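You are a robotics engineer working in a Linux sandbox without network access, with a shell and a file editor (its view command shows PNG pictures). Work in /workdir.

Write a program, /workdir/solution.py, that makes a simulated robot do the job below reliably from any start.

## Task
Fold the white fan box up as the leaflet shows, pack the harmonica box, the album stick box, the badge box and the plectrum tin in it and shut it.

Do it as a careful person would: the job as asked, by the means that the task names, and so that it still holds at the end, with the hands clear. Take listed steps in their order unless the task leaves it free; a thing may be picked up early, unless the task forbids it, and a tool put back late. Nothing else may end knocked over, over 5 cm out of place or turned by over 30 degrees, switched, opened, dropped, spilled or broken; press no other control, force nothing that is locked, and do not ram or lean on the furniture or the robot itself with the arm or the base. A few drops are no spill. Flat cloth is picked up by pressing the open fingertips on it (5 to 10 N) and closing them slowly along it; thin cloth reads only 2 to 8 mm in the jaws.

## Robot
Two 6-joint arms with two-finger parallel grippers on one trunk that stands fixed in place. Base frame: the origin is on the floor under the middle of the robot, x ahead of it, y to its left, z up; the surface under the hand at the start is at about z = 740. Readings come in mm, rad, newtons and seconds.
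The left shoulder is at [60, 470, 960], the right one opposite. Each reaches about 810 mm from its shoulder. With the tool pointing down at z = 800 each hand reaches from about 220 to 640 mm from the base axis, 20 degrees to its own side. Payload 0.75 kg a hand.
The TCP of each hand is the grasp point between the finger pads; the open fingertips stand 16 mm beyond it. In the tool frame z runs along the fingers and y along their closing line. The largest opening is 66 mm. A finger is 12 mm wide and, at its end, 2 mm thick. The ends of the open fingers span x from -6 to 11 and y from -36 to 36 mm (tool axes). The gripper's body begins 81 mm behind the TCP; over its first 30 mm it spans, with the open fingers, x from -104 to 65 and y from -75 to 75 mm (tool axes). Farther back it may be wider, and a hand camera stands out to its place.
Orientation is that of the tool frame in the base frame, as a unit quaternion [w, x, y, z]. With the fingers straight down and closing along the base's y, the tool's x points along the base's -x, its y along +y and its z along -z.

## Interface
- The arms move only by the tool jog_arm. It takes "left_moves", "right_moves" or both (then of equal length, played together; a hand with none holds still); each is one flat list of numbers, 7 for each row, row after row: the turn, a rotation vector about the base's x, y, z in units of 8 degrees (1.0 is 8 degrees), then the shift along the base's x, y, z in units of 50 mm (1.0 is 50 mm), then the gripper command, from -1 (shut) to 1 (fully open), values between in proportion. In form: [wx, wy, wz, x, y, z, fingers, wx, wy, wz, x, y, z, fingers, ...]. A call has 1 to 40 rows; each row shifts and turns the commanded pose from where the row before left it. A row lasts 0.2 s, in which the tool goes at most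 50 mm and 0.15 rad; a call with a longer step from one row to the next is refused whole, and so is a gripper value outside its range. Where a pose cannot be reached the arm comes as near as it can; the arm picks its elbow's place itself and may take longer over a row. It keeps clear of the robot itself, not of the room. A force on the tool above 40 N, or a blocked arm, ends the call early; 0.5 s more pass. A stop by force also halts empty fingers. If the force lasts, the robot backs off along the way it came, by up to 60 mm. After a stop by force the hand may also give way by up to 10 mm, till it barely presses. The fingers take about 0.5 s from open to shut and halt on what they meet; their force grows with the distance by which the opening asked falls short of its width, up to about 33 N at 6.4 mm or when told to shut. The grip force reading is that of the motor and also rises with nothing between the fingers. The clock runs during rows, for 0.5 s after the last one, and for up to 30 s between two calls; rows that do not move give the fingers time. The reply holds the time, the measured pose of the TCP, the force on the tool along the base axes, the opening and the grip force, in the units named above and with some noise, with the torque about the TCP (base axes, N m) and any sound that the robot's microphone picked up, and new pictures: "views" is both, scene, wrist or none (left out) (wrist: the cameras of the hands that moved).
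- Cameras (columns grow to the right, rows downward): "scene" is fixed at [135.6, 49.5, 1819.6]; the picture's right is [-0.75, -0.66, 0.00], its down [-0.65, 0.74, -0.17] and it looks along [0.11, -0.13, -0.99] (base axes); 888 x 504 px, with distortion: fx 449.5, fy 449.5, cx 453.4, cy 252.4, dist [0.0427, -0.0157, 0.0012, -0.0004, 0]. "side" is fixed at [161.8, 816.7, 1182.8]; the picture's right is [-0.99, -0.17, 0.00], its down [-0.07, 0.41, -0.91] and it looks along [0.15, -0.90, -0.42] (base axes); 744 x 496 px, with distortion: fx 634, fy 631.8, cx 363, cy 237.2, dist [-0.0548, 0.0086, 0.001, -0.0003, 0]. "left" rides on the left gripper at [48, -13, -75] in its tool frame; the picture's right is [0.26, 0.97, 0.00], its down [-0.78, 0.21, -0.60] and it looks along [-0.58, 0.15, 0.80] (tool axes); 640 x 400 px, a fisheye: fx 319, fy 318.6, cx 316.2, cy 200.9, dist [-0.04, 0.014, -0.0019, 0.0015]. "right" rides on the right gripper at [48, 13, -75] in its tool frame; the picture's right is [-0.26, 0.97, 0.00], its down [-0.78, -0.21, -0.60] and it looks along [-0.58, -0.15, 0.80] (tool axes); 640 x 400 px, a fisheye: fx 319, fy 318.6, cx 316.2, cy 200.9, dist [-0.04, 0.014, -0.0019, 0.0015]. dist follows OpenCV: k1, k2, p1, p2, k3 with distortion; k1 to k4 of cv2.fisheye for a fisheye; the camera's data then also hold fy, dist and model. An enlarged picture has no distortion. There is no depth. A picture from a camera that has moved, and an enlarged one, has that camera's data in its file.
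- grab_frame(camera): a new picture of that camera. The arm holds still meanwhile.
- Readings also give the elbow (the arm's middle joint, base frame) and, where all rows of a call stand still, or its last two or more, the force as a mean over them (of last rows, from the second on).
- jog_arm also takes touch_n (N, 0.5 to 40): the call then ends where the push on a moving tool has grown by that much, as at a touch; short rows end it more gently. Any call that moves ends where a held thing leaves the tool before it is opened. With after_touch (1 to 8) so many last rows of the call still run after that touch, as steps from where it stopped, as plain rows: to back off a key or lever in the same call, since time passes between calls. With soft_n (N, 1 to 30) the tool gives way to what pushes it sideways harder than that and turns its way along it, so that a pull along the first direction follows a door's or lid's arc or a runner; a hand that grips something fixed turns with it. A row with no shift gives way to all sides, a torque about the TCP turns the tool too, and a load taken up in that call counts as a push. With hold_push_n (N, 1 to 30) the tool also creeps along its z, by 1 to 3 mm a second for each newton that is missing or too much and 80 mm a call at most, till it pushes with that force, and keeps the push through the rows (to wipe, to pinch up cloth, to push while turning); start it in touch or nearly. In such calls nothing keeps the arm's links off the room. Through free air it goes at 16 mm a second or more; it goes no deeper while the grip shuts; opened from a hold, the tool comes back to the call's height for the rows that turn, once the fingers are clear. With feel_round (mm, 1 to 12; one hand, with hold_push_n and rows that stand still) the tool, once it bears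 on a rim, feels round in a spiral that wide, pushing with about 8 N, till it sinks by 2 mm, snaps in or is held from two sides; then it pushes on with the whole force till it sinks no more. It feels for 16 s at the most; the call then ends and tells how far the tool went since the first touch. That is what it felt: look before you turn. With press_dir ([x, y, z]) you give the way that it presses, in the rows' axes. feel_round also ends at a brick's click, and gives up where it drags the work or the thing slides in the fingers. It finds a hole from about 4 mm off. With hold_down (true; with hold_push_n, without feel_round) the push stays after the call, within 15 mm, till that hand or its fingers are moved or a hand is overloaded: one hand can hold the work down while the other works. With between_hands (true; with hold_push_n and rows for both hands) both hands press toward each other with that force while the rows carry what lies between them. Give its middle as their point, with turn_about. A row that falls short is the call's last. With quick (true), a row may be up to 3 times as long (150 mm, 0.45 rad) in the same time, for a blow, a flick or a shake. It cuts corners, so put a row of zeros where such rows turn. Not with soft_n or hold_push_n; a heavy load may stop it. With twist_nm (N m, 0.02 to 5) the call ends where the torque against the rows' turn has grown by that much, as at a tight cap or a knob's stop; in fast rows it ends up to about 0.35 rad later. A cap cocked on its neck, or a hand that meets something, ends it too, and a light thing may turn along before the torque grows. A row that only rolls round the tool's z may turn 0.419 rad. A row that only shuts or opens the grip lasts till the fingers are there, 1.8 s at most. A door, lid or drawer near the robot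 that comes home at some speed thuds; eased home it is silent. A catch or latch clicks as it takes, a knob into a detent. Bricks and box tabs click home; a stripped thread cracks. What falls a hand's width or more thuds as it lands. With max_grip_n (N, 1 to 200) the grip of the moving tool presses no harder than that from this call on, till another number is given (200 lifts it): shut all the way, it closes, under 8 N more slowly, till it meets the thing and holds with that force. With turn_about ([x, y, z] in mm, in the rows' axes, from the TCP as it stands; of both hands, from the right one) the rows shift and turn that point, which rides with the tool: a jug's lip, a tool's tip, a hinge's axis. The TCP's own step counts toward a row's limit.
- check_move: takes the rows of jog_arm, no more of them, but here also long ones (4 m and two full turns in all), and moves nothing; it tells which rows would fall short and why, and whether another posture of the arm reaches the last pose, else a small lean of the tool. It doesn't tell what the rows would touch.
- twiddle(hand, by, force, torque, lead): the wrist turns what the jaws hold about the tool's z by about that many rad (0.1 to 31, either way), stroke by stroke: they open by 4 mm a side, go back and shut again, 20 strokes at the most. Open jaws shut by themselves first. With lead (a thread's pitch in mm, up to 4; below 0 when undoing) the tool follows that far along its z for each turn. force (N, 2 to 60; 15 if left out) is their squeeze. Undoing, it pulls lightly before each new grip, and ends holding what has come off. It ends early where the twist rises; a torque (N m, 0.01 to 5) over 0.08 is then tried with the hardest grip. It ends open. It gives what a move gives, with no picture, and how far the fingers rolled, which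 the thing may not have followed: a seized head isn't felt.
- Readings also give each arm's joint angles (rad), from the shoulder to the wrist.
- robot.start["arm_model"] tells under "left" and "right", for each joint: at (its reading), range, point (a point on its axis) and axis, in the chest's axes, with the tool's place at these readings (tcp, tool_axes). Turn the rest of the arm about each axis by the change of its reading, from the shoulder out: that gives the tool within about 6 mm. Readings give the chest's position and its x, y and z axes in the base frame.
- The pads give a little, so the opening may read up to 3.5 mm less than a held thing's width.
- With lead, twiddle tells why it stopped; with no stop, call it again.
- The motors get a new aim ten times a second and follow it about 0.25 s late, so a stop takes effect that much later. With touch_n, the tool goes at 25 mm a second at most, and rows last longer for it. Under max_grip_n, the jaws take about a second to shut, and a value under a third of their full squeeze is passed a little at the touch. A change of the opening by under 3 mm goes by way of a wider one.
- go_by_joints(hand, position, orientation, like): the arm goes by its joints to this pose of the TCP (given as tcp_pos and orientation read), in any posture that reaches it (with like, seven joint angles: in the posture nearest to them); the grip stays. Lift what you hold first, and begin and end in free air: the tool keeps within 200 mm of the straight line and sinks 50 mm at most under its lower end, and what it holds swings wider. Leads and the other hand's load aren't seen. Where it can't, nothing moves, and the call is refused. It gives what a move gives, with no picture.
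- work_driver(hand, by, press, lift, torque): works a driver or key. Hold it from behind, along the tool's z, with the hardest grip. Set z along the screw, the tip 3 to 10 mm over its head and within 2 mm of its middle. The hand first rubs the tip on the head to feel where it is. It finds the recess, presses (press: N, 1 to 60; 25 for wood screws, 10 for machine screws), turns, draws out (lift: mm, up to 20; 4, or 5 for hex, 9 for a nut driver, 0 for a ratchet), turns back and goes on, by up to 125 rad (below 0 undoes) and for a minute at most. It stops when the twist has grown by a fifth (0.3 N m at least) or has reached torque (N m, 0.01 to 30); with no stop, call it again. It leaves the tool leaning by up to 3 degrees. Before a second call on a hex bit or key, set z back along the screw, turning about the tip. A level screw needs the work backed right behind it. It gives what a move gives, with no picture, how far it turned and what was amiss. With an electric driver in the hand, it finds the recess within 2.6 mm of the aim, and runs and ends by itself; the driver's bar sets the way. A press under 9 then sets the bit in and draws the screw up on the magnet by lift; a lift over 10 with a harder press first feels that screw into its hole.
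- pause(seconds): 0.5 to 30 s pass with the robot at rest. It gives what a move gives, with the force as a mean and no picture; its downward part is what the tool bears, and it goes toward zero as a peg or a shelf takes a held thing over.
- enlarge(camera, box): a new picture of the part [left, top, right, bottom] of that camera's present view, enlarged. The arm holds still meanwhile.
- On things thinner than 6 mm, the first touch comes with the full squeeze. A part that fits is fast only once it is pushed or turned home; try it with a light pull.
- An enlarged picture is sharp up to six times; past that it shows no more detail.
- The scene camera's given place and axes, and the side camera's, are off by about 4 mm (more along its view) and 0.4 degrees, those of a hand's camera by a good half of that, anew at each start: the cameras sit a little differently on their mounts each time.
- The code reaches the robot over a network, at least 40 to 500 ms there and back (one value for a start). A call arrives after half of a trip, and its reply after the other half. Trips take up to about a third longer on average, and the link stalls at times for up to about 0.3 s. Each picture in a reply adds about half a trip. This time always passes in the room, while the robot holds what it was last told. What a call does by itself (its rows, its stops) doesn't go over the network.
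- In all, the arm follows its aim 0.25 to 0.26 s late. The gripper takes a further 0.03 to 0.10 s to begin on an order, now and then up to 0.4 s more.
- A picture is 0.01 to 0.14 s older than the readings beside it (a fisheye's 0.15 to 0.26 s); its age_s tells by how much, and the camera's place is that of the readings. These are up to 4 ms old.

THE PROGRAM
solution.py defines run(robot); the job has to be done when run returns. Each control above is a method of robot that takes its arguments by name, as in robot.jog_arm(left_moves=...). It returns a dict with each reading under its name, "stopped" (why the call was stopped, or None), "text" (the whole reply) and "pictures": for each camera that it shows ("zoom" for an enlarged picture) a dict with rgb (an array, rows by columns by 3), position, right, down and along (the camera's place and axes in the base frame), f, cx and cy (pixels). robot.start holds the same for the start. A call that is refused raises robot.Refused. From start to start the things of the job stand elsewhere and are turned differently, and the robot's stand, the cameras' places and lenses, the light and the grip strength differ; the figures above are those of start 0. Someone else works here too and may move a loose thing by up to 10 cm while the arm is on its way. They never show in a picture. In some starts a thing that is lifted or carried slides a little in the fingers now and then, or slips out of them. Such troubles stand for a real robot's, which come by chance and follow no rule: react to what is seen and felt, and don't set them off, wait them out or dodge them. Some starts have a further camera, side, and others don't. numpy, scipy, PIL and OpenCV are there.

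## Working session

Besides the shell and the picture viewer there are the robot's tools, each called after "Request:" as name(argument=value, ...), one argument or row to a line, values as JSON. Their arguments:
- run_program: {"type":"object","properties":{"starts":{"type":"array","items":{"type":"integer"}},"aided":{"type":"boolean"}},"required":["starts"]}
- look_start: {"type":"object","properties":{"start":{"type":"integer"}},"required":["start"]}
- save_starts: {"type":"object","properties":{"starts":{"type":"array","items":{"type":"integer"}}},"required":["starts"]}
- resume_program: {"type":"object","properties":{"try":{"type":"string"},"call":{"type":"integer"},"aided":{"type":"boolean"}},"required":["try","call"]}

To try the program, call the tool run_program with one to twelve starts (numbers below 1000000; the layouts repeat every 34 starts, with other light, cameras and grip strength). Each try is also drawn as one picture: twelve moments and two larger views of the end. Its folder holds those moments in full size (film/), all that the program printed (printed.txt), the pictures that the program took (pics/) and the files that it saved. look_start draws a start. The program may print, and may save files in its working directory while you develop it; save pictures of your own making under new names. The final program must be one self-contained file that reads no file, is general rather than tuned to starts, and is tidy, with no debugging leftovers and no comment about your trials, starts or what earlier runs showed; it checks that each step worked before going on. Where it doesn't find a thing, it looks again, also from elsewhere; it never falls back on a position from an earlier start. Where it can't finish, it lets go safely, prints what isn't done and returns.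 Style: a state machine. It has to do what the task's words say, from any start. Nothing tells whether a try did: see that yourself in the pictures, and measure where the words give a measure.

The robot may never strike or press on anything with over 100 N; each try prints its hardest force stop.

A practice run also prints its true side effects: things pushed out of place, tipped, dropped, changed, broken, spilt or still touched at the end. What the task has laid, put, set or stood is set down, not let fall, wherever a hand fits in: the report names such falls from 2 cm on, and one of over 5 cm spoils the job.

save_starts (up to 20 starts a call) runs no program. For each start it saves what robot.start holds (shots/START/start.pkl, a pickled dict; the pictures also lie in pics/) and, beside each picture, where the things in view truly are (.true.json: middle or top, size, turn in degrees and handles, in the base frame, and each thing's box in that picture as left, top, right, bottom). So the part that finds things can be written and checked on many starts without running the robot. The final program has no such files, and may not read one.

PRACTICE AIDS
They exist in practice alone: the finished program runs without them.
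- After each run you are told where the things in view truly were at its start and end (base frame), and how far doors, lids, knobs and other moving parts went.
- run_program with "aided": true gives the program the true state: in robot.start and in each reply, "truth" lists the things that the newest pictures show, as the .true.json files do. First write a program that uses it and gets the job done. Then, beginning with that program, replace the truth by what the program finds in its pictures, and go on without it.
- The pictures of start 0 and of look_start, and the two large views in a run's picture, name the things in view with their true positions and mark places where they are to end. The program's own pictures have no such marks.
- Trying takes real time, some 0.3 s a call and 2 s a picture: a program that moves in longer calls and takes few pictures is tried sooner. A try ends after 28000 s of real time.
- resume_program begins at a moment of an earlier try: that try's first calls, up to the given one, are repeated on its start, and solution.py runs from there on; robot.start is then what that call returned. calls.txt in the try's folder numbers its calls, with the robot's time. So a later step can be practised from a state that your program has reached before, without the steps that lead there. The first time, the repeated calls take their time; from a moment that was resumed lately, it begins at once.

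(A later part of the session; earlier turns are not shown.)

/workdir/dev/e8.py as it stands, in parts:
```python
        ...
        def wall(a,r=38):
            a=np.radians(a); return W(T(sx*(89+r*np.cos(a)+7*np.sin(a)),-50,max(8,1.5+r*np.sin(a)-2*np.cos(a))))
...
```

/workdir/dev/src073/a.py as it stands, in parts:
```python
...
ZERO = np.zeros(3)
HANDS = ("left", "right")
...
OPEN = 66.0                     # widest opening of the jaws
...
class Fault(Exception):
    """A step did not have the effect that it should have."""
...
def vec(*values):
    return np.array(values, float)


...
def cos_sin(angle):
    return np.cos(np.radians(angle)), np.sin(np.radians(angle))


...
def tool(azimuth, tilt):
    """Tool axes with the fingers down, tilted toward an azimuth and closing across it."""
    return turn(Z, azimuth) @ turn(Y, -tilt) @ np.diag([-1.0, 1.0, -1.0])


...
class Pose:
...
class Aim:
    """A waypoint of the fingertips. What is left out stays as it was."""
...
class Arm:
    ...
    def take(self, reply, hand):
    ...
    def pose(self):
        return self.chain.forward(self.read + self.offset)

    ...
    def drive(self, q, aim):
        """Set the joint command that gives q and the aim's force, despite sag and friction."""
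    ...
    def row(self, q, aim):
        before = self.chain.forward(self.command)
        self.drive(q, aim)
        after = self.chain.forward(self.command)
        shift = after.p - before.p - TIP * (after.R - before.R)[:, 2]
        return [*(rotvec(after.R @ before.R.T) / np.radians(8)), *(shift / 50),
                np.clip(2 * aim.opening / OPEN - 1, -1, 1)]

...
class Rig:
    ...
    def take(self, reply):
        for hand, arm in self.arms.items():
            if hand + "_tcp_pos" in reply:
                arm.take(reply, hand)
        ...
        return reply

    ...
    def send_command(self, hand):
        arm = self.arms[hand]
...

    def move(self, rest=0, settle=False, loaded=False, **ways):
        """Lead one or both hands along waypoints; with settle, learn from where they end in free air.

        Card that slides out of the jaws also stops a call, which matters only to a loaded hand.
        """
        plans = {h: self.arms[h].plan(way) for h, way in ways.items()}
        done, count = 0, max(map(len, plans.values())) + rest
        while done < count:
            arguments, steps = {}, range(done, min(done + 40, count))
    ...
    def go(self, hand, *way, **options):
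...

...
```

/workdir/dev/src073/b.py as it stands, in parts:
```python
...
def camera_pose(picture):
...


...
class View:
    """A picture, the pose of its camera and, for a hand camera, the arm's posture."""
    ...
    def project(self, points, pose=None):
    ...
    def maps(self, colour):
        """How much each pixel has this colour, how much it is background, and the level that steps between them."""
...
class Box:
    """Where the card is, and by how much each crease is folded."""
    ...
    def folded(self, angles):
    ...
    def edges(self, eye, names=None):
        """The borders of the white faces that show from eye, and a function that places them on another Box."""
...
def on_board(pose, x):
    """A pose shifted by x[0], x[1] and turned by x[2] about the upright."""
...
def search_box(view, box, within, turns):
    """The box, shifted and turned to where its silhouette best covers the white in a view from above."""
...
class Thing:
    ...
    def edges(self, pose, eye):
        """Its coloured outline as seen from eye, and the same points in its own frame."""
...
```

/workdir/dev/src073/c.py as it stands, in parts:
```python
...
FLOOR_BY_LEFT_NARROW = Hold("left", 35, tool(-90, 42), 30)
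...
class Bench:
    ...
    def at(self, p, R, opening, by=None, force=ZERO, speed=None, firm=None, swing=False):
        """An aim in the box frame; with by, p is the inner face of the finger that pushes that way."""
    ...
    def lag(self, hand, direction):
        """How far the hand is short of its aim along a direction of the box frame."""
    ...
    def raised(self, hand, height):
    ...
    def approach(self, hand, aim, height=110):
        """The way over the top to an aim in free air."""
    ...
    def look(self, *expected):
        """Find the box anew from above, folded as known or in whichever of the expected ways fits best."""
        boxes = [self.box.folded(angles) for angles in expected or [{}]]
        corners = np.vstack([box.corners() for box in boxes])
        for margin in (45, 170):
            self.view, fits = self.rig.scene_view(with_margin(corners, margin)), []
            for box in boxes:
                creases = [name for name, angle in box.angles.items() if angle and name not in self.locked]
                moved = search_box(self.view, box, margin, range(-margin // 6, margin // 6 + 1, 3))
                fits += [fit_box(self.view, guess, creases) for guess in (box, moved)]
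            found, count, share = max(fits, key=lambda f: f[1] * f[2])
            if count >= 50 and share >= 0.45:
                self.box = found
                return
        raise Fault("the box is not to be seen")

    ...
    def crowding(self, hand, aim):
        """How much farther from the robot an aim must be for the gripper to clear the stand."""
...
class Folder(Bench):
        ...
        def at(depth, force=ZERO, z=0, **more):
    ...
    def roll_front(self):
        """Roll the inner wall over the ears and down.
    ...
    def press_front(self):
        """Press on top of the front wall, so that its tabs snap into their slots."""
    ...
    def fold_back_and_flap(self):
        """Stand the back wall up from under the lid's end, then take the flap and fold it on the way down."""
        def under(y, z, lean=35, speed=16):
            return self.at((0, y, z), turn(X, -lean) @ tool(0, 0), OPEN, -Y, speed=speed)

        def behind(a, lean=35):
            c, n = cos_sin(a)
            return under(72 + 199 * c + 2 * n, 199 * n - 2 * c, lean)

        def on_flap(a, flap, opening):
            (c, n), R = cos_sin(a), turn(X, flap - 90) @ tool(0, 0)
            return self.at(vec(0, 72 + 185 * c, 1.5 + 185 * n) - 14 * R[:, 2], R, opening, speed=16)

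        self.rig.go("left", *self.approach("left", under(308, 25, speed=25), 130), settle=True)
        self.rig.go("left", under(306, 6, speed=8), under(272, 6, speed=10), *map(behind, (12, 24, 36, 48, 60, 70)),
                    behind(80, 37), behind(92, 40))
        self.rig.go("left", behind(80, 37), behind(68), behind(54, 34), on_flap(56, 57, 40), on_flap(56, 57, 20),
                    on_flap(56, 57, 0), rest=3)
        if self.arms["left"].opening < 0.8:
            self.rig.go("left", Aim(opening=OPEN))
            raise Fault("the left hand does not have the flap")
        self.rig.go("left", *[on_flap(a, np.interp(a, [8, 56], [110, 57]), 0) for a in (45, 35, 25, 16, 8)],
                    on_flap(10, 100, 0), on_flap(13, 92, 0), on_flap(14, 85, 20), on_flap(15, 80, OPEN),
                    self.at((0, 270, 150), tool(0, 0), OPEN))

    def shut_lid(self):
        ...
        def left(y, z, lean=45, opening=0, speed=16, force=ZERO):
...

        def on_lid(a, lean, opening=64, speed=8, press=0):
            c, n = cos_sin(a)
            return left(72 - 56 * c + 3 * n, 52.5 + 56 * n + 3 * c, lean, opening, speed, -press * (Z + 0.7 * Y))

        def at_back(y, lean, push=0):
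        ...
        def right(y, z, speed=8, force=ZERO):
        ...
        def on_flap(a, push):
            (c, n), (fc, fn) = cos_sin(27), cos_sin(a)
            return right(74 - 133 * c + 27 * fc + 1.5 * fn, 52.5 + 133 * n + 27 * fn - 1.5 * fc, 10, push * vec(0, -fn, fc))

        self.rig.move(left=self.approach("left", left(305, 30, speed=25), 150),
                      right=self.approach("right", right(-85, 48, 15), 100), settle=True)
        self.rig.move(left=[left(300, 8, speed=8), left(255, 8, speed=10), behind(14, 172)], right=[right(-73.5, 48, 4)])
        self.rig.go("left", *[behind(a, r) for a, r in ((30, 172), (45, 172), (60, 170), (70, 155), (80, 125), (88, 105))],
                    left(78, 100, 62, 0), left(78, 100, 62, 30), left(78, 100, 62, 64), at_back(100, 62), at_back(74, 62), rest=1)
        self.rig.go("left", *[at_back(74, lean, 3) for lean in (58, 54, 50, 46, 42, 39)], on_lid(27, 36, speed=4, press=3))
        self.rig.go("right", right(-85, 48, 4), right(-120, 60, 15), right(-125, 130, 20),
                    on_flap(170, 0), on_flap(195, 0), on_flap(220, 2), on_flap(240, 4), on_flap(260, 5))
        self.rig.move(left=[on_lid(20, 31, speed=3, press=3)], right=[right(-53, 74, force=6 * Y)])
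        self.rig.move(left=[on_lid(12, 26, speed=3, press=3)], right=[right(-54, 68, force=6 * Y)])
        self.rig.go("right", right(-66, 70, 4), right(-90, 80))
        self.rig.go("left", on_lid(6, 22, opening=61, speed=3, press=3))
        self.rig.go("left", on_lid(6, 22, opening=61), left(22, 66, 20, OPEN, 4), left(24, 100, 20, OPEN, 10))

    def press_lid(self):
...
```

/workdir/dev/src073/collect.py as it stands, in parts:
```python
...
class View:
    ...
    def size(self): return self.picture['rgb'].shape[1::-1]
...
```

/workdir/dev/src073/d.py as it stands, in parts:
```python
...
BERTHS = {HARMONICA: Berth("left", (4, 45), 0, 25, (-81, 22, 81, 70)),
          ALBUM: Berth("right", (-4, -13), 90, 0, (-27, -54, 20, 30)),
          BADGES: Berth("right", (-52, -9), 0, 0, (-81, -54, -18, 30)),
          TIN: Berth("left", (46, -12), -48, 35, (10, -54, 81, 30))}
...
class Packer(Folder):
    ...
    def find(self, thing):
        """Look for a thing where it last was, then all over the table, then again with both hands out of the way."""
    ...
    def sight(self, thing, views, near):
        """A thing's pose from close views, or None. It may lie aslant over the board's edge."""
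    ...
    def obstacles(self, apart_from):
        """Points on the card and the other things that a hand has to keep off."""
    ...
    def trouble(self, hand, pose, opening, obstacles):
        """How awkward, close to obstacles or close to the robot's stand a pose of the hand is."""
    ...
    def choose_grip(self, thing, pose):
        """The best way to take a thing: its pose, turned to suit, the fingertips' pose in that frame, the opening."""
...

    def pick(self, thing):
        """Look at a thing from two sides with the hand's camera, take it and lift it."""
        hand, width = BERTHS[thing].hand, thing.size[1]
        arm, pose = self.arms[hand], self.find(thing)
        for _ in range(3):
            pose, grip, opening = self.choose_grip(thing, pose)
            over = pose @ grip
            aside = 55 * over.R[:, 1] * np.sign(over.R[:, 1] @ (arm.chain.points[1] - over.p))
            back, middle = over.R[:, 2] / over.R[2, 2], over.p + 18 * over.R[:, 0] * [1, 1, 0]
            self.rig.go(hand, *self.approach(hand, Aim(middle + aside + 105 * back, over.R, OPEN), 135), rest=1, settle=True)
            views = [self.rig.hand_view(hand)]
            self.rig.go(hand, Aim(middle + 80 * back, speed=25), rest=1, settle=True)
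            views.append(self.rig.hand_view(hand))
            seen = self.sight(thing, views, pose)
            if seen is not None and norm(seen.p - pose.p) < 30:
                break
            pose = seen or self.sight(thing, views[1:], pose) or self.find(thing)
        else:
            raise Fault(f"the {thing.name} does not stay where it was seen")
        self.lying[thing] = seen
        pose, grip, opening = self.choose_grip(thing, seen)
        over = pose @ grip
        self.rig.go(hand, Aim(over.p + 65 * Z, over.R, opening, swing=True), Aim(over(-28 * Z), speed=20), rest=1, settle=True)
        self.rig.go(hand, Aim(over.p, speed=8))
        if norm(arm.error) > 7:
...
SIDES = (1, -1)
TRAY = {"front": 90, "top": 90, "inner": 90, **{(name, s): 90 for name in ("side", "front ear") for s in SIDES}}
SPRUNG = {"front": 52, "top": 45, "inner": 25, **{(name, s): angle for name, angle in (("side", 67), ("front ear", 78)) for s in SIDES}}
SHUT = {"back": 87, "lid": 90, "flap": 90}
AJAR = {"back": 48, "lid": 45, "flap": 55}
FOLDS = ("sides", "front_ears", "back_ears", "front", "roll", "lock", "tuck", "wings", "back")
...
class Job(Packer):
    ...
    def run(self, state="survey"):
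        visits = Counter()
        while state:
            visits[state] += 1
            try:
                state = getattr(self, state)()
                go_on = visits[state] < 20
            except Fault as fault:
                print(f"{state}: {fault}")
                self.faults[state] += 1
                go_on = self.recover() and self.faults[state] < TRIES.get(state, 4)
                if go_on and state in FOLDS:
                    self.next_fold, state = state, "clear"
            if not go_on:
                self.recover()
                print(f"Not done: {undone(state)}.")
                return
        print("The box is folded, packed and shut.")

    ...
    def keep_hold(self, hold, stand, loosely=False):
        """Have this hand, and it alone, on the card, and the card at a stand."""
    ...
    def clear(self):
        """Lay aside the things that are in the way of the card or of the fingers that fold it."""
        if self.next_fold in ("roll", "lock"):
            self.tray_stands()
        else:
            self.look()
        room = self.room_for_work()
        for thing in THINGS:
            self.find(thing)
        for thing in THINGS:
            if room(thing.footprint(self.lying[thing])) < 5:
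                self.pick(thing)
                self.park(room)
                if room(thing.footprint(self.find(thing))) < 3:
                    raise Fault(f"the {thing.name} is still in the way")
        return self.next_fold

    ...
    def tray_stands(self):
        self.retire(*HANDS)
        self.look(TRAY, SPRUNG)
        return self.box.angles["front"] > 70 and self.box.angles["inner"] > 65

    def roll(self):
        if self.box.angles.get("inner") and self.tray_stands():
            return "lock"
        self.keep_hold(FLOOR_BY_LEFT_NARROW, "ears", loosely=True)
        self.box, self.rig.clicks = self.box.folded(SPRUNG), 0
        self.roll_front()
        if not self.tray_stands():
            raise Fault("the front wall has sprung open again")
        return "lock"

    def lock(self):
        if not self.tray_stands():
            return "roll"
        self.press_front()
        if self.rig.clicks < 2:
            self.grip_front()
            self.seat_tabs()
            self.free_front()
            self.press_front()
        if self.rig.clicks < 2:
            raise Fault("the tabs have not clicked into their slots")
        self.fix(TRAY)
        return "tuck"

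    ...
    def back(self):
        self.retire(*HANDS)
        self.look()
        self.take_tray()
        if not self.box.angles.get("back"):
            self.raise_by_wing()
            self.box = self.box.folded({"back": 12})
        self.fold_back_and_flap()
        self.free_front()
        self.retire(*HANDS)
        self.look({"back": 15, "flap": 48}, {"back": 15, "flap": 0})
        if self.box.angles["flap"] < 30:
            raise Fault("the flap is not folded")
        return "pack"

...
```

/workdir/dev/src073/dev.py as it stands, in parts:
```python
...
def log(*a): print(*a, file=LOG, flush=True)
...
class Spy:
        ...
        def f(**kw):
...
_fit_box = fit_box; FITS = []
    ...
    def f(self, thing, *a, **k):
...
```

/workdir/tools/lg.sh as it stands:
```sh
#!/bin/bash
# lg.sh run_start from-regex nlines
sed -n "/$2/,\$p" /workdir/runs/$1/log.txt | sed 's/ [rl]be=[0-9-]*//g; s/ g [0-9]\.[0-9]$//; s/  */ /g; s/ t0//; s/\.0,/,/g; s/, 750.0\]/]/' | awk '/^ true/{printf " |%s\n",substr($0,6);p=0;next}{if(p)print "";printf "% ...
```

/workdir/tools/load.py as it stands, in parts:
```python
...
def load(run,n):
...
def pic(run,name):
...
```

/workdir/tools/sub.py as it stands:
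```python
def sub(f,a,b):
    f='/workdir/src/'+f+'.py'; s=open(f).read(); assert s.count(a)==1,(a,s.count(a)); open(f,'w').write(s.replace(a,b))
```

```bash
cd /workdir
tools/lg.sh 073_start50 '=== shut' 36 200 | grep -v retire; echo; tools/lg.sh 073_start48 '=== shut' 16 200 | grep -v retire; python3 tools/berths.py 073 2>/dev/null | grep -i '50\|48' | head; ls runs/073_start50/*.jpg | tail -8
```

```text
=== shut [346] 796s
[347] look [398.7 -81.2] 1.4 back=14 flap=49 lid=0 159/0.70 159/0.70 101/0.37 101/0.37 204/0.61 202/0.61 cpu 0.7 | [394, -72] 2.0 llw=90 lfe=90 ls=89 lf=47 wt=83 fw=90 iw=96
[348] 809s shut_lid:1234 l [ 0.5 306.1 28.9] err [ 0.5 1.1 -1.1] F [-1.1 0.3 1.2] w 0.2 g 25.0
[348] 809s shut_lid:1234 r [ 1.6 -89.4 43.9] err [ 1.6 -0.5 -0.2] F [-0.6 0.1 0.6] w 49.7
[349] 812s shut_lid:1236 l [ -0.2 240.5 38.5] err [-0.2 0.9 -0.2] F [-1. 0. -2.2] w 0.2 g 25.2
[349] 812s shut_lid:1236 r [ -1.4 -76.8 43.2] err [-1.4 0.6 -0.9] F [-1.9 -1.6 1.3] w 49.7
[350] 819s shut_lid:1237 l [ 3.7 62.8 68.6] err [ 3.7 3.8 -1.7] F [-2.8 5.5 1.9] w 63.5
[351] 822s shut_lid:1239 l [ 1. 50.5 63.3] err [1. 1.1 1.5] F [-1.1 3.1 3.1] w 63.7
[352] 827s shut_lid:1240 r [ -0.6 -58.5 79.2] err [-0.6 -4. -3.4] F [-0.5 -5.3 -2.3] w 49.1
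[353] 829s shut_lid:1242 l [-0. 48.7 62.5] err [-0. 0.9 4.5] F [-3.4 8. 7.4] w 63.3
[353] 829s shut_lid:1242 r [ -1.9 -55.5 69.1] err [-1.9 1.3 -1. ] F [ 3.2 -3.5 -1.1] w 50.1
[354] 830s shut_lid:1243 l [ 0.3 44. 62.3] err [ 0.3 -2.6 9.2] F [-4.8 8.8 10.8] w 63.3
[354] 830s shut_lid:1243 r [ -2.6 -57.1 61.5] err [-2.6 0.8 -2.6] F [ 3. -2.7 -2.5] w 50.1
[355] 833s shut_lid:1244 r [ -1.9 -94.7 73.8] err [-1.9 -0.8 -2.3] F [ 1.5 1.2 -2.4] w 49.8
[356] 835s shut_lid:1245 l [ 0.8 41.2 59.7] err [ 0.8 -3.7 9.8] F [-3. 5. 8.2] w 60.6
[357] 838s shut_lid:1246 l [-0.6 56.3 85.8] err [-0.6 1.3 -2.9] F [-0.1 -0.4 -2.5] w 65.9
[363] look [398.7 -81.2] 1.4 back=14 flap=49 lid=0 79/0.36 41/0.17 18/0.11 87/0.38 38/0.14 71/0.22 53/0.37 7/0.03 58/0.27 100/0.40 47/0.16 18/0.06 cpu 1.5 | [397, -89] 2.0 ls=89 lfe=90 llw=90 wt=83 fw
FAULT the box is not to be seen
=== shut [367] 855s
[369] look [398.7 -81.2] 1.4 back=14 flap=49 lid=0 80/0.37 35/0.14 41/0.20 87/0.38 39/0.12 58/0.20 81/0.41 10/0.05 54/0.25 101/0.41 47/0.16 17/0.05 cpu 1.6 | [397, -89] 2.0 ls=89 lfe=90 llw=90 wt=83 f
FAULT the box is not to be seen
=== shut [373] 863s
[375] look [398.7 -81.2] 1.4 back=14 flap=49 lid=0 78/0.36 37/0.15 43/0.22 88/0.38 39/0.12 57/0.20 80/0.31 8/0.04 69/0.32 106/0.42 45/0.15 18/0.06 cpu 1.6 | [397, -89] 2.0 ls=89 lfe=90 llw=90 wt=83 fw
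FAULT the box is not to be seen
=== shut [379] 872s
[381] look [398.7 -81.2] 1.4 back=14 flap=49 lid=0 80/0.37 37/0.15 43/0.18 87/0.38 38/0.12 56/0.23 74/0.34 10/0.05 59/0.27 101/0.41 47/0.16 18/0.06 cpu 1.5 | [397, -89] 2.0 ls=89 lfe=90 llw=90 wt=83 f
FAULT the box is not to be seen

=== shut [311] 626s
[312] look [403.7 -98.9] -0.1 back=11 flap=45 lid=5 206/0.73 206/0.73 143/0.35 143/0.34 304/0.69 306/0.69 cpu 0.8 | [402, -98] -1.0 llw=90 ls=89 lfe=90 lf=46 wt=84 fw=90 iw=95 rfe=90
[313] 636s shut_lid:1234 l [ 0.5 306.6 31.2] err [0.5 1.6 1.2] F [-1.4 0.3 2. ] w 0.0 g 16.7
[313] 636s shut_lid:1234 r [ 0.3 -89.9 42.8] err [ 0.3 -1. -1.3] F [-0.2 -0.2 1.2] w 50.3
[314] 639s shut_lid:1236 l [ -0.2 239.4 35.8] err [-0.2 -0.2 -2.9] F [-0.7 2.1 -2.1] w 0.0 g 16.3
[314] 639s shut_lid:1236 r [ 0.6 -76.4 44.6] err [0.6 1. 0.5] F [-1.3 -1.6 1.4] w 50.3
[315] 646s shut_lid:1237 l [ 2.1 63.9 64.6] err [ 2.1 5. -5.7] F [-3. 7.2 1.7] w 63.3
[316] 648s shut_lid:1239 l [ 0.5 49.3 61. ] err [ 0.5 -0.1 -0.8] F [-1.1 4.5 1.9] w 64.1
[317] 653s shut_lid:1240 r [ -0.1 -54. 83. ] err [-0.1 0.5 0.4] F [-1.2 -5.9 1. ] w 50.1
[318] 654s shut_lid:1242 l [-3.8 47. 55.1] err [-3.8 -0.9 -2.9] F [-2.4 6.6 3.5] w 63.6
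[318] 654s shut_lid:1242 r [ -2.6 -53.2 70.9] err [-2.6 3.7 0.8] F [ 0.4 -2.8 0.2] w 50.3
[319] 656s shut_lid:1243 l [-3.7 45.5 52.2] err [-3.7 -1.1 -0.8] F [-4.7 9.1 6.4] w 63.3
[319] 656s shut_lid:1243 r [ -4.1 -53.9 62.7] err [-4.1 3.9 -1.4] F [ 0.9 -3.1 -1.1] w 50.3
[320] 658s shut_lid:1244 r [ -1.8 -92.6 76.5] err [-1.8 1.3 0.3] F [ 2.6 2.2 -1.9] w 50.3
[321] 660s shut_lid:1245 l [-3.7 43.6 46.4] err [-3.7 -1.3 -3.5] F [-2.3 5.5 2.3] w 60.8
[322] 662s shut_lid:1246 l [-4.4 53.8 81.2] err [-4.4 -1.2 -7.5] F [-0.2 1.3 -2.4] w 65.9
073_start34 h [ 6 45]/[ 7 46] a [ -3 -16]/[ -2 -15] b [-52 -12]/[-51 -10] p [ 51 -13]/[ 50 -12]
073_start38 h [ 5 46]/[ 6 47] a [ -4 -15]/[ -2 -15] b [-53 -10]/[-51 -10] p [ 50 -18]/[ 51 -17]
073_start45 h [ 4 43]/[ 3 43] a [ -3 -15]/[ -4 -15] b [-50 -11]/[-50 -11] p [ 50 -17]/[ 49 -16]
073_start48 h [ 6 44]/[ 6 45] a [ -4 -17]/[ -4 -15] b [-52 -12]/[-52 -11] p [ 49 -19]/[ 49 -18]
073_start50 h [ 3 43]/[ 1 44] a [ -4 -17]/[ -5 -16] b [-53 -12]/[-55 -11] p [ 47 -13]/[ 45 -11]
runs/073_start50/look0334.jpg
runs/073_start50/look0342.jpg
runs/073_start50/look0347.jpg
runs/073_start50/look0363.jpg
runs/073_start50/look0369.jpg
runs/073_start50/look0375.jpg
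runs/073_start50/look0381.jpg
runs/073_start50/look0387.jpg
```

```bash
cd /workdir; ls runs/073_start50/film runs/073_start50/pics | tail -30 | tr '\n' ' '; tail -3 runs/073_start50/log.txt; cat runs/073_start50/printed.txt | tail -3; python3 tools/sheet.py /tmp/s.png 2 760 runs/073_start50/look0347.jpg runs/073_start50/look0363.jpg
```

```text
391_zoom.json 391_zoom.png 392_zoom.json 392_zoom.png 393_zoom.json 393_zoom.png 394_zoom.json 394_zoom.png 395_zoom.json 395_zoom.png 411_zoom.json 411_zoom.png 412_zoom.json 412_zoom.png 417_zoom.json 417_zoom.png 418_zoom.json 418_zoom.png 423_zoom.json 423_zoom.png 424_zoom.json 424_zoom.png 429_zoom.json 429_zoom.png 430_zoom.json 430_zoom.png 435_zoom.json 435_zoom.png 436_zoom.json 436_zoom.png [392] 890s retire:881 l [-311.5  321.9  210.5] err [-0.5  3.  -0.5] F [0.2 0.4 0. ] w 66.0 g 0.1
[394] 893s retire:881 r [-322.8 -143.8  210.4] err [-0.5 -2.7 -0.6] F [ 0.8 -0.3  0. ] w 49.8 g 0.0
END 395 894.4 [397.0, -89.0, 750.0] 2.0 t0 ls=89 lfe=90 llw=90 wt=83 lbe=94 fw=90 iw=96 lf=56 l=36
shut: the box is not to be seen
shut: the box is not to be seen
Not done: the box is packed but not shut.
```

View /tmp/s.png

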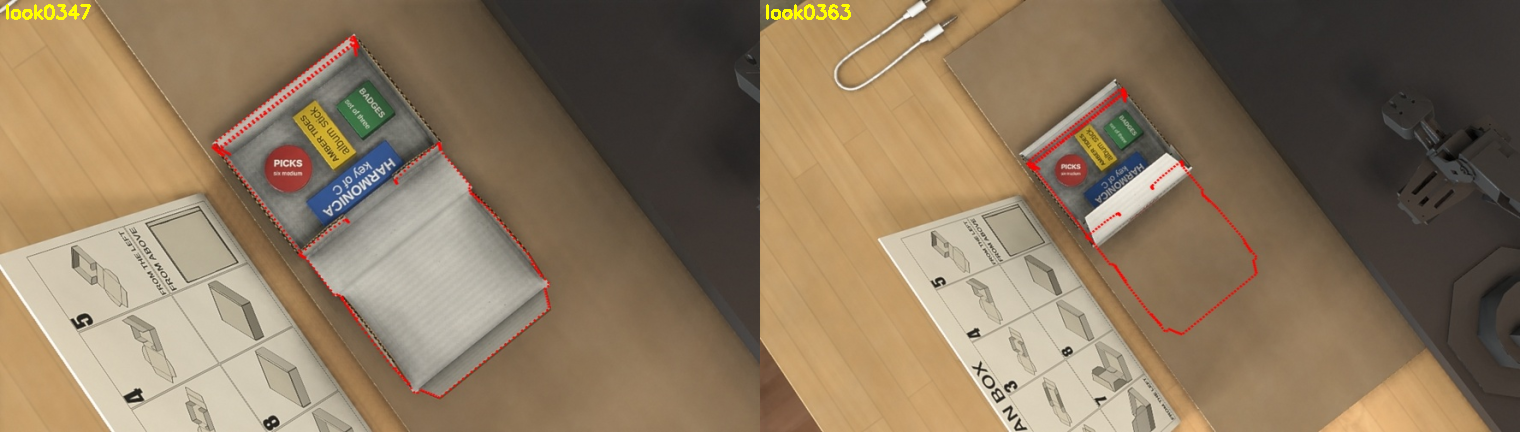

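```bash
cd /workdir
cat > /tmp/t.py <<'E'
exec(open('/workdir/tools/load.py').read())
J=load('073_start50',367)
for name in ('411_zoom','412_zoom'):
    p=pic('073_start50',name); v=View(p,J.rig.scene_fix@camera_pose(p),J.rig.white['scene'])
    for hyp in (AJAR,{'back':48,'lid':36,'flap':56},{'back':45,'lid':40,'flap':50}):
        box=J.box.folded(hyp); m=search_box(v,box,45,range(-6,7,3))
        tr=Box(on_board(J.box.pose,(2,-17,0)),box.angles)
        for g in (box,m,tr):
            b,c,s=_fit_box(v,g,['back','lid','flap']); print(name,g.pose.p[:2],b.pose.p[:2],c,round(s,2),[round(b.angles[k]) for k in ('back','lid','flap')])
    if name=='411_zoom':
        im=p['rgb'].copy()
        for u in v.project(b.edges(v.pose.p)[0][0]): cv2.circle(im,tuple(np.round(u).astype(int).tolist()),1,(255,0,0),-1)
        i,o,_=v.maps('white'); cv2.imwrite('/tmp/s.png',np.hstack([im[:,:,::-1],np.dstack([i*255,i*255,o*255]).astype(np.uint8)]))
E
python3 /tmp/t.py
```

```text
411_zoom [398.7 -81.2] [399.8 -68.1] 18 0.11 [48, 45, 55]
411_zoom [398.7 -96.2] [402.  -97.8] 87 0.38 [42, 41, 55]
411_zoom [401.1 -98.1] [401.9 -97.8] 88 0.38 [42, 41, 55]
411_zoom [398.7 -81.2] [401.4 -68.5] 20 0.12 [50, 38, 56]
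411_zoom [398.7 -96.2] [401.9 -97.8] 89 0.39 [46, 36, 55]
411_zoom [401.1 -98.1] [401.9 -97.8] 89 0.39 [44, 39, 56]
411_zoom [398.7 -81.2] [401.4 -68.9] 17 0.06 [47, 42, 50]
411_zoom [398.7 -99.2] [401.9 -97.8] 88 0.37 [44, 40, 50]
411_zoom [401.1 -98.1] [401.9 -97.8] 88 0.37 [44, 39, 50]
412_zoom [398.7 -81.2] [401.  -90.7] 58 0.27 [53, 33, 57]
412_zoom [398.7 -99.2] [397.1 -98.1] 103 0.42 [47, 62, 55]
412_zoom [401.1 -98.1] [397.1 -98.1] 104 0.42 [47, 63, 55]
412_zoom [398.7 -81.2] [401.1 -89.6] 62 0.29 [56, 30, 58]
412_zoom [398.7 -99.2] [401.9 -98. ] 90 0.41 [47, 35, 57]
412_zoom [401.1 -98.1] [401.9 -98. ] 90 0.41 [47, 36, 57]
412_zoom [398.7 -81.2] [401.3 -89.6] 42 0.2 [50, 39, 51]
412_zoom [398.7 -99.2] [401.9 -98. ] 89 0.38 [44, 39, 51]
412_zoom [401.1 -98.1] [402. -98.] 89 0.38 [44, 39, 51]
```

View /tmp/s.png

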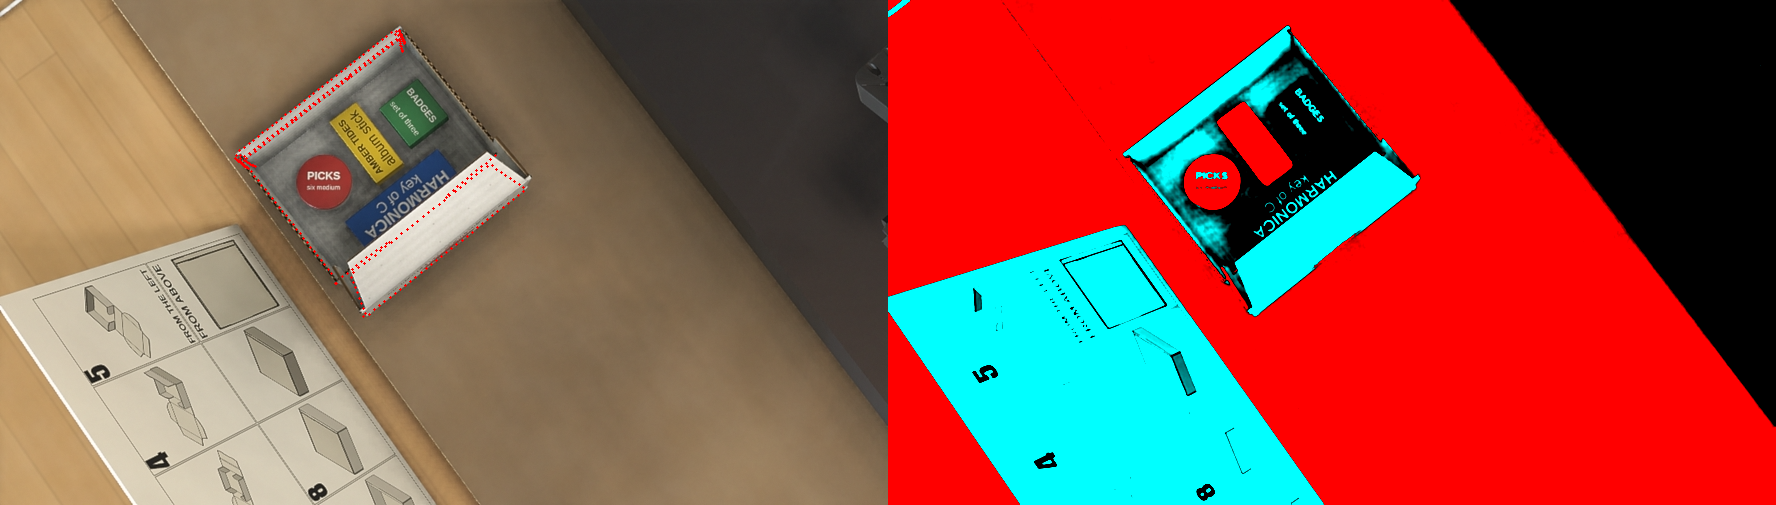

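```bash
cd /workdir; for d in runs/073_* runs/064_* runs/062_*; do python3 - $d <<'E'
import sys,re
L=[l for l in open(sys.argv[1]+'/log.txt') if re.search(r'shut_lid:\d+ l',l)]
if len(L)>=7:
    out=[]
    for l in L[2:8]:
        m=re.search(r'err \[(.*?)\] F \[(.*?)\]',l); e=m[1].split(); f=m[2].split(); out.append(f'{e[1]:>5},{e[2]:>5}/{f[2]:>4}')
    print(sys.argv[1][5:], ' | '.join(out))
E
done
```

```text
073_start34   4.4,  -4./ 1.6 |   0.4,  0.1/ 3.9 |   0.3, -1.5/ 3.4 |   0.5, -0.1/ 5.3 |  -0.1,  -1./ 2.2 |  -0.7, -5.3/-1.1
073_start37   5.4, -2.7/ 0.9 |  -0.9,  0.7/ 3.3 |  -1.3, -1.2/  4. |  -1.4,   0./ 4.3 |  -2.2, -0.5/ 2.3 |  -1.4, -3.6/-1.6
073_start38   4.2, -4.2/ 1.2 |   1.4, -0.1/ 3.1 |    2., -0.9/ 3.9 |   1.1,  1.5/ 5.4 |   0.2, -0.8/ 2.9 |   3.3, -2.8/-2.4
073_start43   3.9, -3.2/ 1.6 |  -0.3, -0.4/ 2.8 |  -0.6, -1.6/ 3.3 |  -0.5, -0.4/ 5.2 |   -0.,  -1./ 4.1 |  -0.7,  -3./ -2.
073_start45   5.3, -3.7/ 1.5 |   0.8,  0.6/ 3.6 |  -0.3, -1.5/ 3.6 |  -0.5, -1.7/ 5.1 |  -1.2, -1.8/ 3.3 |    0., -2.1/-1.6
073_start48    5., -5.7/ 1.7 |  -0.1, -0.8/ 1.9 |  -0.9, -2.9/ 3.5 |  -1.1, -0.8/ 6.4 |  -1.3, -3.5/ 2.3 |  -1.2, -7.5/-2.4
073_start50   3.8, -1.7/ 1.9 |   1.1,  1.5/ 3.1 |   0.9,  4.5/ 7.4 |  -2.6,  9.2/10.8 |  -3.7,  9.8/ 8.2 |   1.3, -2.9/-2.5
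073_start60   5.2, -2.1/ 1.9 |   0.1,   1./ 3.2 |   -0.,  0.8/ 3.3 |   0.1,  2.6/ 4.8 |   0.2,  1.7/ 3.4 |   0.7, -3.1/-1.9
073_start67   3.9, -3.5/ 2.4 |   -0., -0.3/  3. |  -0.3, -1.7/ 3.7 |  -0.9,  0.2/ 4.7 |  -0.8, -0.8/ 2.8 |  -0.2, -3.2/-1.7
064_start1  -0.9, -0.5/  4. |  -1.2, -2.5/ 3.6 |  -1.5, -1.1/ 5.3 |  -1.5, -1.5/ 3.4 |  -1.1, -5.9/-1.8
064_start10   1.9,   2./ 3.1 |   1.5,  5.4/ 9.7 |  -0.9,  9.9/ 9.4 |  -2.3, 10.1/ 7.9 |   1.1,  1.1/-1.1
064_start13   3.4, -3.9/ 2.4 |   0.7, -3.4/ 5.1 |   1.2, -2.2/ 5.1 |  -0.3, -2.3/ 2.6 |  -0.3, -3.8/-2.3
064_start18   1.8, -1.1/ 2.8 |   0.9, -1.6/ 3.9 |   1.3,  0.4/ 6.2 |  -0.4, -0.5/ 3.3 |  -0.4, -3.8/-1.3
064_start20   2.3, -2.2/ 2.7 |   1.1, -2.9/  3. |   0.4, -0.2/ 5.3 |  -0.2, -2.5/ 2.3 |   1.1, -3.5/-1.4
064_start24   2.8, -0.8/ 2.7 |   1.7, -1.3/ 4.8 |   1.9, -0.1/ 5.2 |   0.9, -0.5/ 2.6 |   0.1, -3.7/-2.5
064_start28    2., -3.1/ 2.8 |  -1.1, -2.7/ 4.2 |  -0.9, -1.6/ 5.2 |  -1.8, -2.6/ 3.5 |  -0.8, -5.3/-2.2
064_start30   0.6,  -1./ 2.8 |  -0.6, -0.2/ 4.1 |   -1.,  0.7/ 5.5 |  -1.6,  0.1/ 2.5 |  -1.3, -2.9/ -2.
064_start32   2.7, -2.2/ 3.6 |   -0., -3.1/ 4.3 |   0.4, -0.3/ 5.4 |  -0.5, -0.8/ 3.2 |   0.2, -4.5/-1.3
064_start5   1.1, -0.7/ 2.6 |  -1.1,   0./ 4.4 |  -1.8,  2.6/  4. |   -3.,  1.2/ 2.6 |  -1.4, -2.4/-1.5
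064_start6   3.6, -2.8/ 2.7 |   0.7, -2.1/ 3.4 |   -0.,  0.5/ 3.8 |  -0.4, -0.6/  3. |   -0.,  -3./-1.2
062_start1  -0.2,  0.4/ 2.6 |  -0.6, -0.4/ 4.4 |  -0.8,  0.8/ 4.4 |  -1.3,  0.2/ 3.3 |  -0.3, -3.6/-1.7
062_start21   1.5, -1.6/ 2.2 |  -0.5, -2.6/ 3.8 |  -1.4, -0.3/ 4.5 |  -0.9, -1.1/ 2.9 |   0.9, -3.9/-0.9
062_start22   1.2, -0.9/ 3.3 |   1.3, -1.1/ 3.6 |    1.,  0.4/ 4.7 |   0.7, -0.8/ 3.1 |    1., -5.1/-1.5
062_start23   1.7, -2.6/ 4.3 |   0.2, -2.9/ 4.5 |  -1.1,  0.1/ 6.3 |  -1.1, -2.3/ 2.6 |  -0.3, -5.4/ -1.
062_start25   2.1, -2.3/ 2.9 |   0.7, -1.7/ 4.2 |   0.9, -0.5/ 4.7 |    0., -2.3/ 3.1 |   0.6, -4.1/-1.3
062_start29   5.2, -2.8/ 1.5 |   0.1, -1.7/ 3.9 |  -1.3,  0.8/ 5.2 |  -1.5, -0.5/ 3.9 |   0.3, -3.8/-2.5
062_start8   1.5, -2.4/ 3.9 |   1.7, -4.1/ 5.5 |   2.2, -2.4/ 6.1 |   1.7, -3.3/ 3.7 |   2.6, -7.5/-1.4
```

```bash
cd /workdir; cat > /tmp/e.py <<'E'
exec(open('tools/sub.py').read())
sub('a','''                row = re.search(r"row (\\d+)", reply["stopped"])
                steps = steps[:int(row[1])] if row else steps
                for hand, plan in plans.items():
                    vars(self.arms[hand]).update(before[hand])
                    for i in steps:
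                        self.arms[hand].drive(*plan[min(i, len(plan) - 1)])
                for hand in HANDS:
                    self.send_command(hand)
''','''                row = re.search(r"row (\\d+)", reply["stopped"])
                steps = steps[:int(row[1])] if row else steps
                for hand, plan in plans.items():
                    vars(self.arms[hand]).update(before[hand])
                    self.arms[hand].take(reply, hand)
                    for i in steps:
                        self.arms[hand].drive(*plan[min(i, len(plan) - 1)])
                self.restore_commands()
''')
sub('a','''    def move(self, rest=0''','''    def restore_commands(self):
        """Take up the commands that a stop has dropped. A hand too near the other one goes on from where it stands."""
        for hand, arm in self.arms.items():
            try:
                self.send_command(hand)
            except Fault:
                arm.command = arm.read

    def move(self, rest=0''')
sub('c','''        for margin in (45, 170):''','''        for margin, least in ((45, 0.45), (170, 0.33)):''')
sub('c','''count >= 50 and share >= 0.45''','''count >= 50 and share >= least''')
sub('c','''        self.rig.go("left", *[on_flap(a, np.interp(a, [8, 56], [110, 57]), 0) for a in (45, 35, 25, 16, 8)],
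                    on_flap(10, 100, 0), on_flap(13, 92, 0), on_flap(14, 85, 20), on_flap(15, 80, OPEN),
                    self.at((0, 270, 150), tool(0, 0), OPEN))
''','''        self.rig.go("left", *[on_flap(a, np.interp(a, [8, 56], [110, 57]), 0) for a in (45, 35, 25, 16, 8)])
        held = self.arms["left"].opening >= 0.8
        self.rig.go("left", on_flap(10, 100, 0), on_flap(13, 92, 0), on_flap(14, 85, 20), on_flap(15, 80, OPEN),
                    self.at((0, 270, 150), tool(0, 0), OPEN))
        if not held:
            raise Fault("the flap has slipped out of the left hand")
''')
sub('c','''        def on_lid(a, lean, opening=64, speed=8, press=0):
            c, n = cos_sin(a)
            return left(72 - 56 * c + 3 * n, 52.5 + 56 * n + 3 * c, lean, opening, speed, -press * (Z + 0.7 * Y))
''','''        def on_lid(a, lean, opening=64, speed=3, press=3, brace=0):
            """The front finger on the lid, and the rear one braced against the back wall."""
            c, n = cos_sin(a)
            return left(72 - 56 * c + 3 * n, 52.5 + 56 * n + 3 * c, lean, opening, speed, -press * (Z + 0.7 * Y) - brace * Y)
''')
sub('c','''on_lid(27, 36, speed=4, press=3))
        self.rig.go("right", right(-85, 48, 4), right(-120, 60, 15), right(-125, 130, 20),
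                    on_flap(170, 0), on_flap(195, 0), on_flap(220, 2), on_flap(240, 4), on_flap(260, 5))
        self.rig.move(left=[on_lid(20, 31, speed=3, press=3)], right=[right(-53, 74, force=6 * Y)])
        self.rig.move(left=[on_lid(12, 26, speed=3, press=3)], right=[right(-54, 68, force=6 * Y)])
        self.rig.go("right", right(-66, 70, 4), right(-90, 80))
        self.rig.go("left", on_lid(6, 22, opening=61, speed=3, press=3))
        self.rig.go("left", on_lid(6, 22, opening=61), left(22, 66, 20, OPEN, 4), left(24, 100, 20, OPEN, 10))
''','''on_lid(27, 36, speed=4))
        self.rig.go("right", right(-85, 48, 4), right(-120, 60, 15), right(-125, 130, 20),
                    on_flap(170, 0), on_flap(195, 0), on_flap(220, 2), on_flap(240, 4), on_flap(260, 5))
        for _ in range(4):
            self.rig.move(left=[on_lid(27, 36, brace=4), on_lid(20, 31, brace=4)], right=[on_flap(260, 5), right(-53, 74, force=6 * Y)])
            if self.lag("left", -Z) < 2.5:
                break
            # the wings' corners land on the back ears until the back wall is right home
            self.box = Box(on_board(self.box.pose, (0, -4, 0)), self.box.angles)
            self.rig.move(left=[on_lid(31, 38, brace=4)], right=[on_flap(260, 5)], rest=1)
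        self.rig.move(left=[on_lid(12, 26, brace=4)], right=[right(-54, 68, force=6 * Y)])
        self.rig.move(left=[on_lid(12, 26)], right=[right(-66, 70, 4), right(-90, 80)])
        self.rig.go("left", on_lid(6, 22, 61))
        self.rig.go("left", on_lid(6, 22, 61, press=0), left(22, 66, 20, OPEN, 4), left(24, 100, 20, OPEN, 10))
''')
sub('d','''    def pick(self, thing):
        """Look at a thing from two sides with the hand's camera, take it and lift it."""
        hand, width = BERTHS[thing].hand, thing.size[1]
        arm, pose = self.arms[hand], self.find(thing)
        for _ in range(3):
''','''    def draw_out(self, thing, pose):
        """Slide a thing under the fingertips, away from the robot's stand, if the gripper has no room there."""
        hand = BERTHS[thing].hand
        turned, grip, _ = self.choose_grip(thing, pose)
        short = self.crowding(hand, turned @ grip)
        if short < 10:
            return pose
        top = pose.p + vec(-3, 0, thing.size[2] / 2 + 1)
        R = min((tool(0, -tilt) for tilt in (5, 15, 25)), key=lambda R: self.trouble(hand, Pose(top, R), 26, self.obstacles(thing)))
        self.rig.go(hand, *self.approach(hand, Aim(top + 14 * Z, R, 26), 135), settle=True)
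        self.rig.go(hand, Aim(top, speed=5), Aim(force=-7 * Z), Aim(top + (short + 12) * X, speed=6), Aim(force=ZERO),
                    self.raised(hand, 50))
        return self.find(thing)

    def pick(self, thing):
        """Look at a thing from two sides with the hand's camera, take it and lift it."""
        hand, width = BERTHS[thing].hand, thing.size[1]
        arm, pose = self.arms[hand], self.draw_out(thing, self.find(thing))
        for attempt in range(3):
''')
sub('d','''            seen = self.sight(thing, views, pose)
            if seen is not None and''','''            seen = self.sight(thing, views, pose)
            if seen is None and attempt == 2:
                seen = pose     # glare can spoil the close views; the one from above has to do then
            if seen is not None and''')
sub('d','''        self.look(TRAY, SPRUNG)
        return self.box.angles["front"] > 70 and self.box.angles["inner"] > 65

    def roll(self):
        if self.box.angles.get("inner") and self.tray_stands():
            return "lock"
        self.keep_hold(FLOOR_BY_LEFT_NARROW, "ears", loosely=True)
        self.box, self.rig.clicks = self.box.folded(SPRUNG), 0
        self.roll_front()
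''','''        self.look(TRAY, SPRUNG)
        if self.box.angles["front"] < 70:
            self.rig.clicks = 0
            return False
        self.box = self.box.folded(TRAY)
        return True

    def roll(self):
        if self.rig.clicks >= 2 and self.tray_stands():
            return "lock"
        self.keep_hold(FLOOR_BY_LEFT_NARROW, "ears", loosely=True)
        self.box = self.box.folded(SPRUNG)
        self.roll_front()
''')
sub('d','''    def lock(self):
        if not self.tray_stands():
            return "roll"
        self.press_front()
''','''    def lock(self):
        """Both tabs click as they take. If they never do, a wall that stays doubled has to be enough."""
        self.press_front()
''')
sub('d','''        if self.rig.clicks < 2:
            raise Fault("the tabs have not clicked into their slots")
''','''        if self.rig.clicks < 2 and self.faults["lock"] < 2:
            raise Fault("the tabs have not clicked into their slots")
        if not self.tray_stands():
            return "roll"
''')
sub('d','''self.next_fold, state = state, "clear"''','''self.next_fold, state = "roll" if state == "lock" else state, "clear"''')
sub('d','''        if self.next_fold in ("roll", "lock"):''','''        if self.next_fold == "roll":''')
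sub('d','''        self.look({"back": 15, "flap": 48}, {"back": 15, "flap": 0})
''','''        self.look({"back": 15, "flap": 48})
''')
sub('d','''SPRUNG = {"front": 52, "top": 45, "inner": 25, **{(name, s): angle for name, angle in (("side", 67), ("front ear", 78)) for s in SIDES}}''','''SPRUNG = {"front": 52, "top": 45, "inner": 25, **{("side", s): 67 for s in SIDES}, **{("front ear", s): 78 for s in SIDES}}''')
sub('d','''AJAR = {"back": 48, "lid": 45, "flap": 55}''','''AJAR = {"back": 48, "lid": 40, "flap": 53}''')
E
python3 /tmp/e.py; grep -n 'clicks' src/*.py | cut -c1-140; grep -h 'heard' runs/073_*/log.txt runs/064_*/log.txt runs/062_*/log.txt | sort | uniq -c; grep -h -A1 'fold_back_and_flap' runs/073_start4[38]/log.txt | cut -c1-140 | head -12
```

```text
src/a.py:284:        self.clicks = 0
src/a.py:293:        self.clicks += sum(line.count("click") for line in reply["text"].splitlines() if "heard" in line)
src/d.py:524:            self.rig.clicks = 0
src/d.py:530:        if self.rig.clicks >= 2 and self.tray_stands():
src/d.py:542:        if self.rig.clicks < 2:
src/d.py:547:        if self.rig.clicks < 2 and self.faults["lock"] < 2:
     33    heard: click, click
      1    heard: thud
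[208] 448s fold_back_and_flap:1197 l [  2.9 281.1  44. ] err [2.9 0.1 0. ] F [ 0.7 -0.2 -0.2] w 65.7 g 0.1
[209] 456s fold_back_and_flap:1198 l [ -1.8  43.3 216.2] err [-1.8  1.6 -3.9] F [-3.4  4.3  0. ] w 65.8 g 0.3
[210] 460s fold_back_and_flap:1200 l [ -2.5 184.6 162. ] err [-2.5  1.5 -4.6] F [ 2.4 -2.1  0.4] w 1.7 g 33.0
[211] 465s fold_back_and_flap:1205 l [ -5.7 269.  145.3] err [-5.7 -1.  -4.7] F [ 0.5  0.1 -2.2] w 66.1 g 0.1
[212] 468s free_front:1144 r [ -0.1 -66.6  91.2] err [ 0.1 -1.1  1.2] F [-0.9 -0.3 -1. ] w 59.7 g 0.0
--
[204] 452s fold_back_and_flap:1197 l [ -1.3 281.2  42.8] err [-1.3  0.2 -1.1] F [ 0.  -0.9  1. ] w 64.2 g 0.2
[205] 459s fold_back_and_flap:1198 l [ -1.1  42.7 217.3] err [-1.1  0.9 -2.8] F [-3.4  5.  -0.3] w 64.1 g 0.4
[206] 464s fold_back_and_flap:1200 l [ -0.9 182.4 165. ] err [-0.9 -0.6 -1.6] F [ 4.1 -1.9  0.8] w 1.9 g 20.9
[207] 469s fold_back_and_flap:1205 l [ -2.9 266.4 149.1] err [-2.9 -3.6 -0.9] F [-0.8  0.2 -1.8] w 65.7 g 0.0
[208] 472s free_front:1144 r [  0.  -65.6  90.2] err [-0.  -0.6  0.2] F [-0.1  0.2 -1.1] w 60.0 g 0.1
```

```bash
cd /workdir; python3 tools/build.py dev MAXF=8; python3 -c "
import ast;ast.parse(open('solution.py').read())"; grep -B3 -A3 thud runs/06[24]_*/log.txt runs/073*/log.txt | cut -c1-200
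```

```text
['back', 'back_ears', 'calibrate', 'clear', 'front', 'front_ears', 'lock', 'pack', 'plan', 'roll', 'shut', 'sides', 'survey', 'tuck', 'wings']
runs/064_start17/log.txt-[166] 306s retire:881 l [-104.3   28.8  129.2] err [-0.3  0.8 -0.8] F [-0.1  0.1 -2.4] w 61.7 g 0.2
runs/064_start17/log.txt-[168] 311s free_front:1134 r [  3.1 -69.1  86.6] err [-2.9 -1.6 -3.4] F [-0.1  0.2 -2.6] w 59.6 g 0.0
runs/064_start17/log.txt-[169] 312s retire:881 r [  1.5 -69.2 126.4] err [-4.5 -1.7 -3.6] F [-0.7 -0.8 -3.3] w 59.6 g 0.0
runs/064_start17/log.txt:   heard: thud
runs/064_start17/log.txt-[172] look [400.7 -73.2] 0.5 s-=88 s+=86 fe+=88 fe-=88 be+=47 be-=44 front=89 top=68 inner=8 0/0.00 0/0.00 0/0.00 0/0.00 0/0.00 7/0.02 0/0.00 8/0.02 cpu 0.8
runs/064_start17/log.txt-      true [71.0, -198.0, 835.0] 67.0 t0 iw=60 wt=44 lfe=81 ls=79 fw=57 rfe=81 lbe=44 rs=79 rbe=47
runs/064_start17/log.txt-FAULT the box is not to be seen
```

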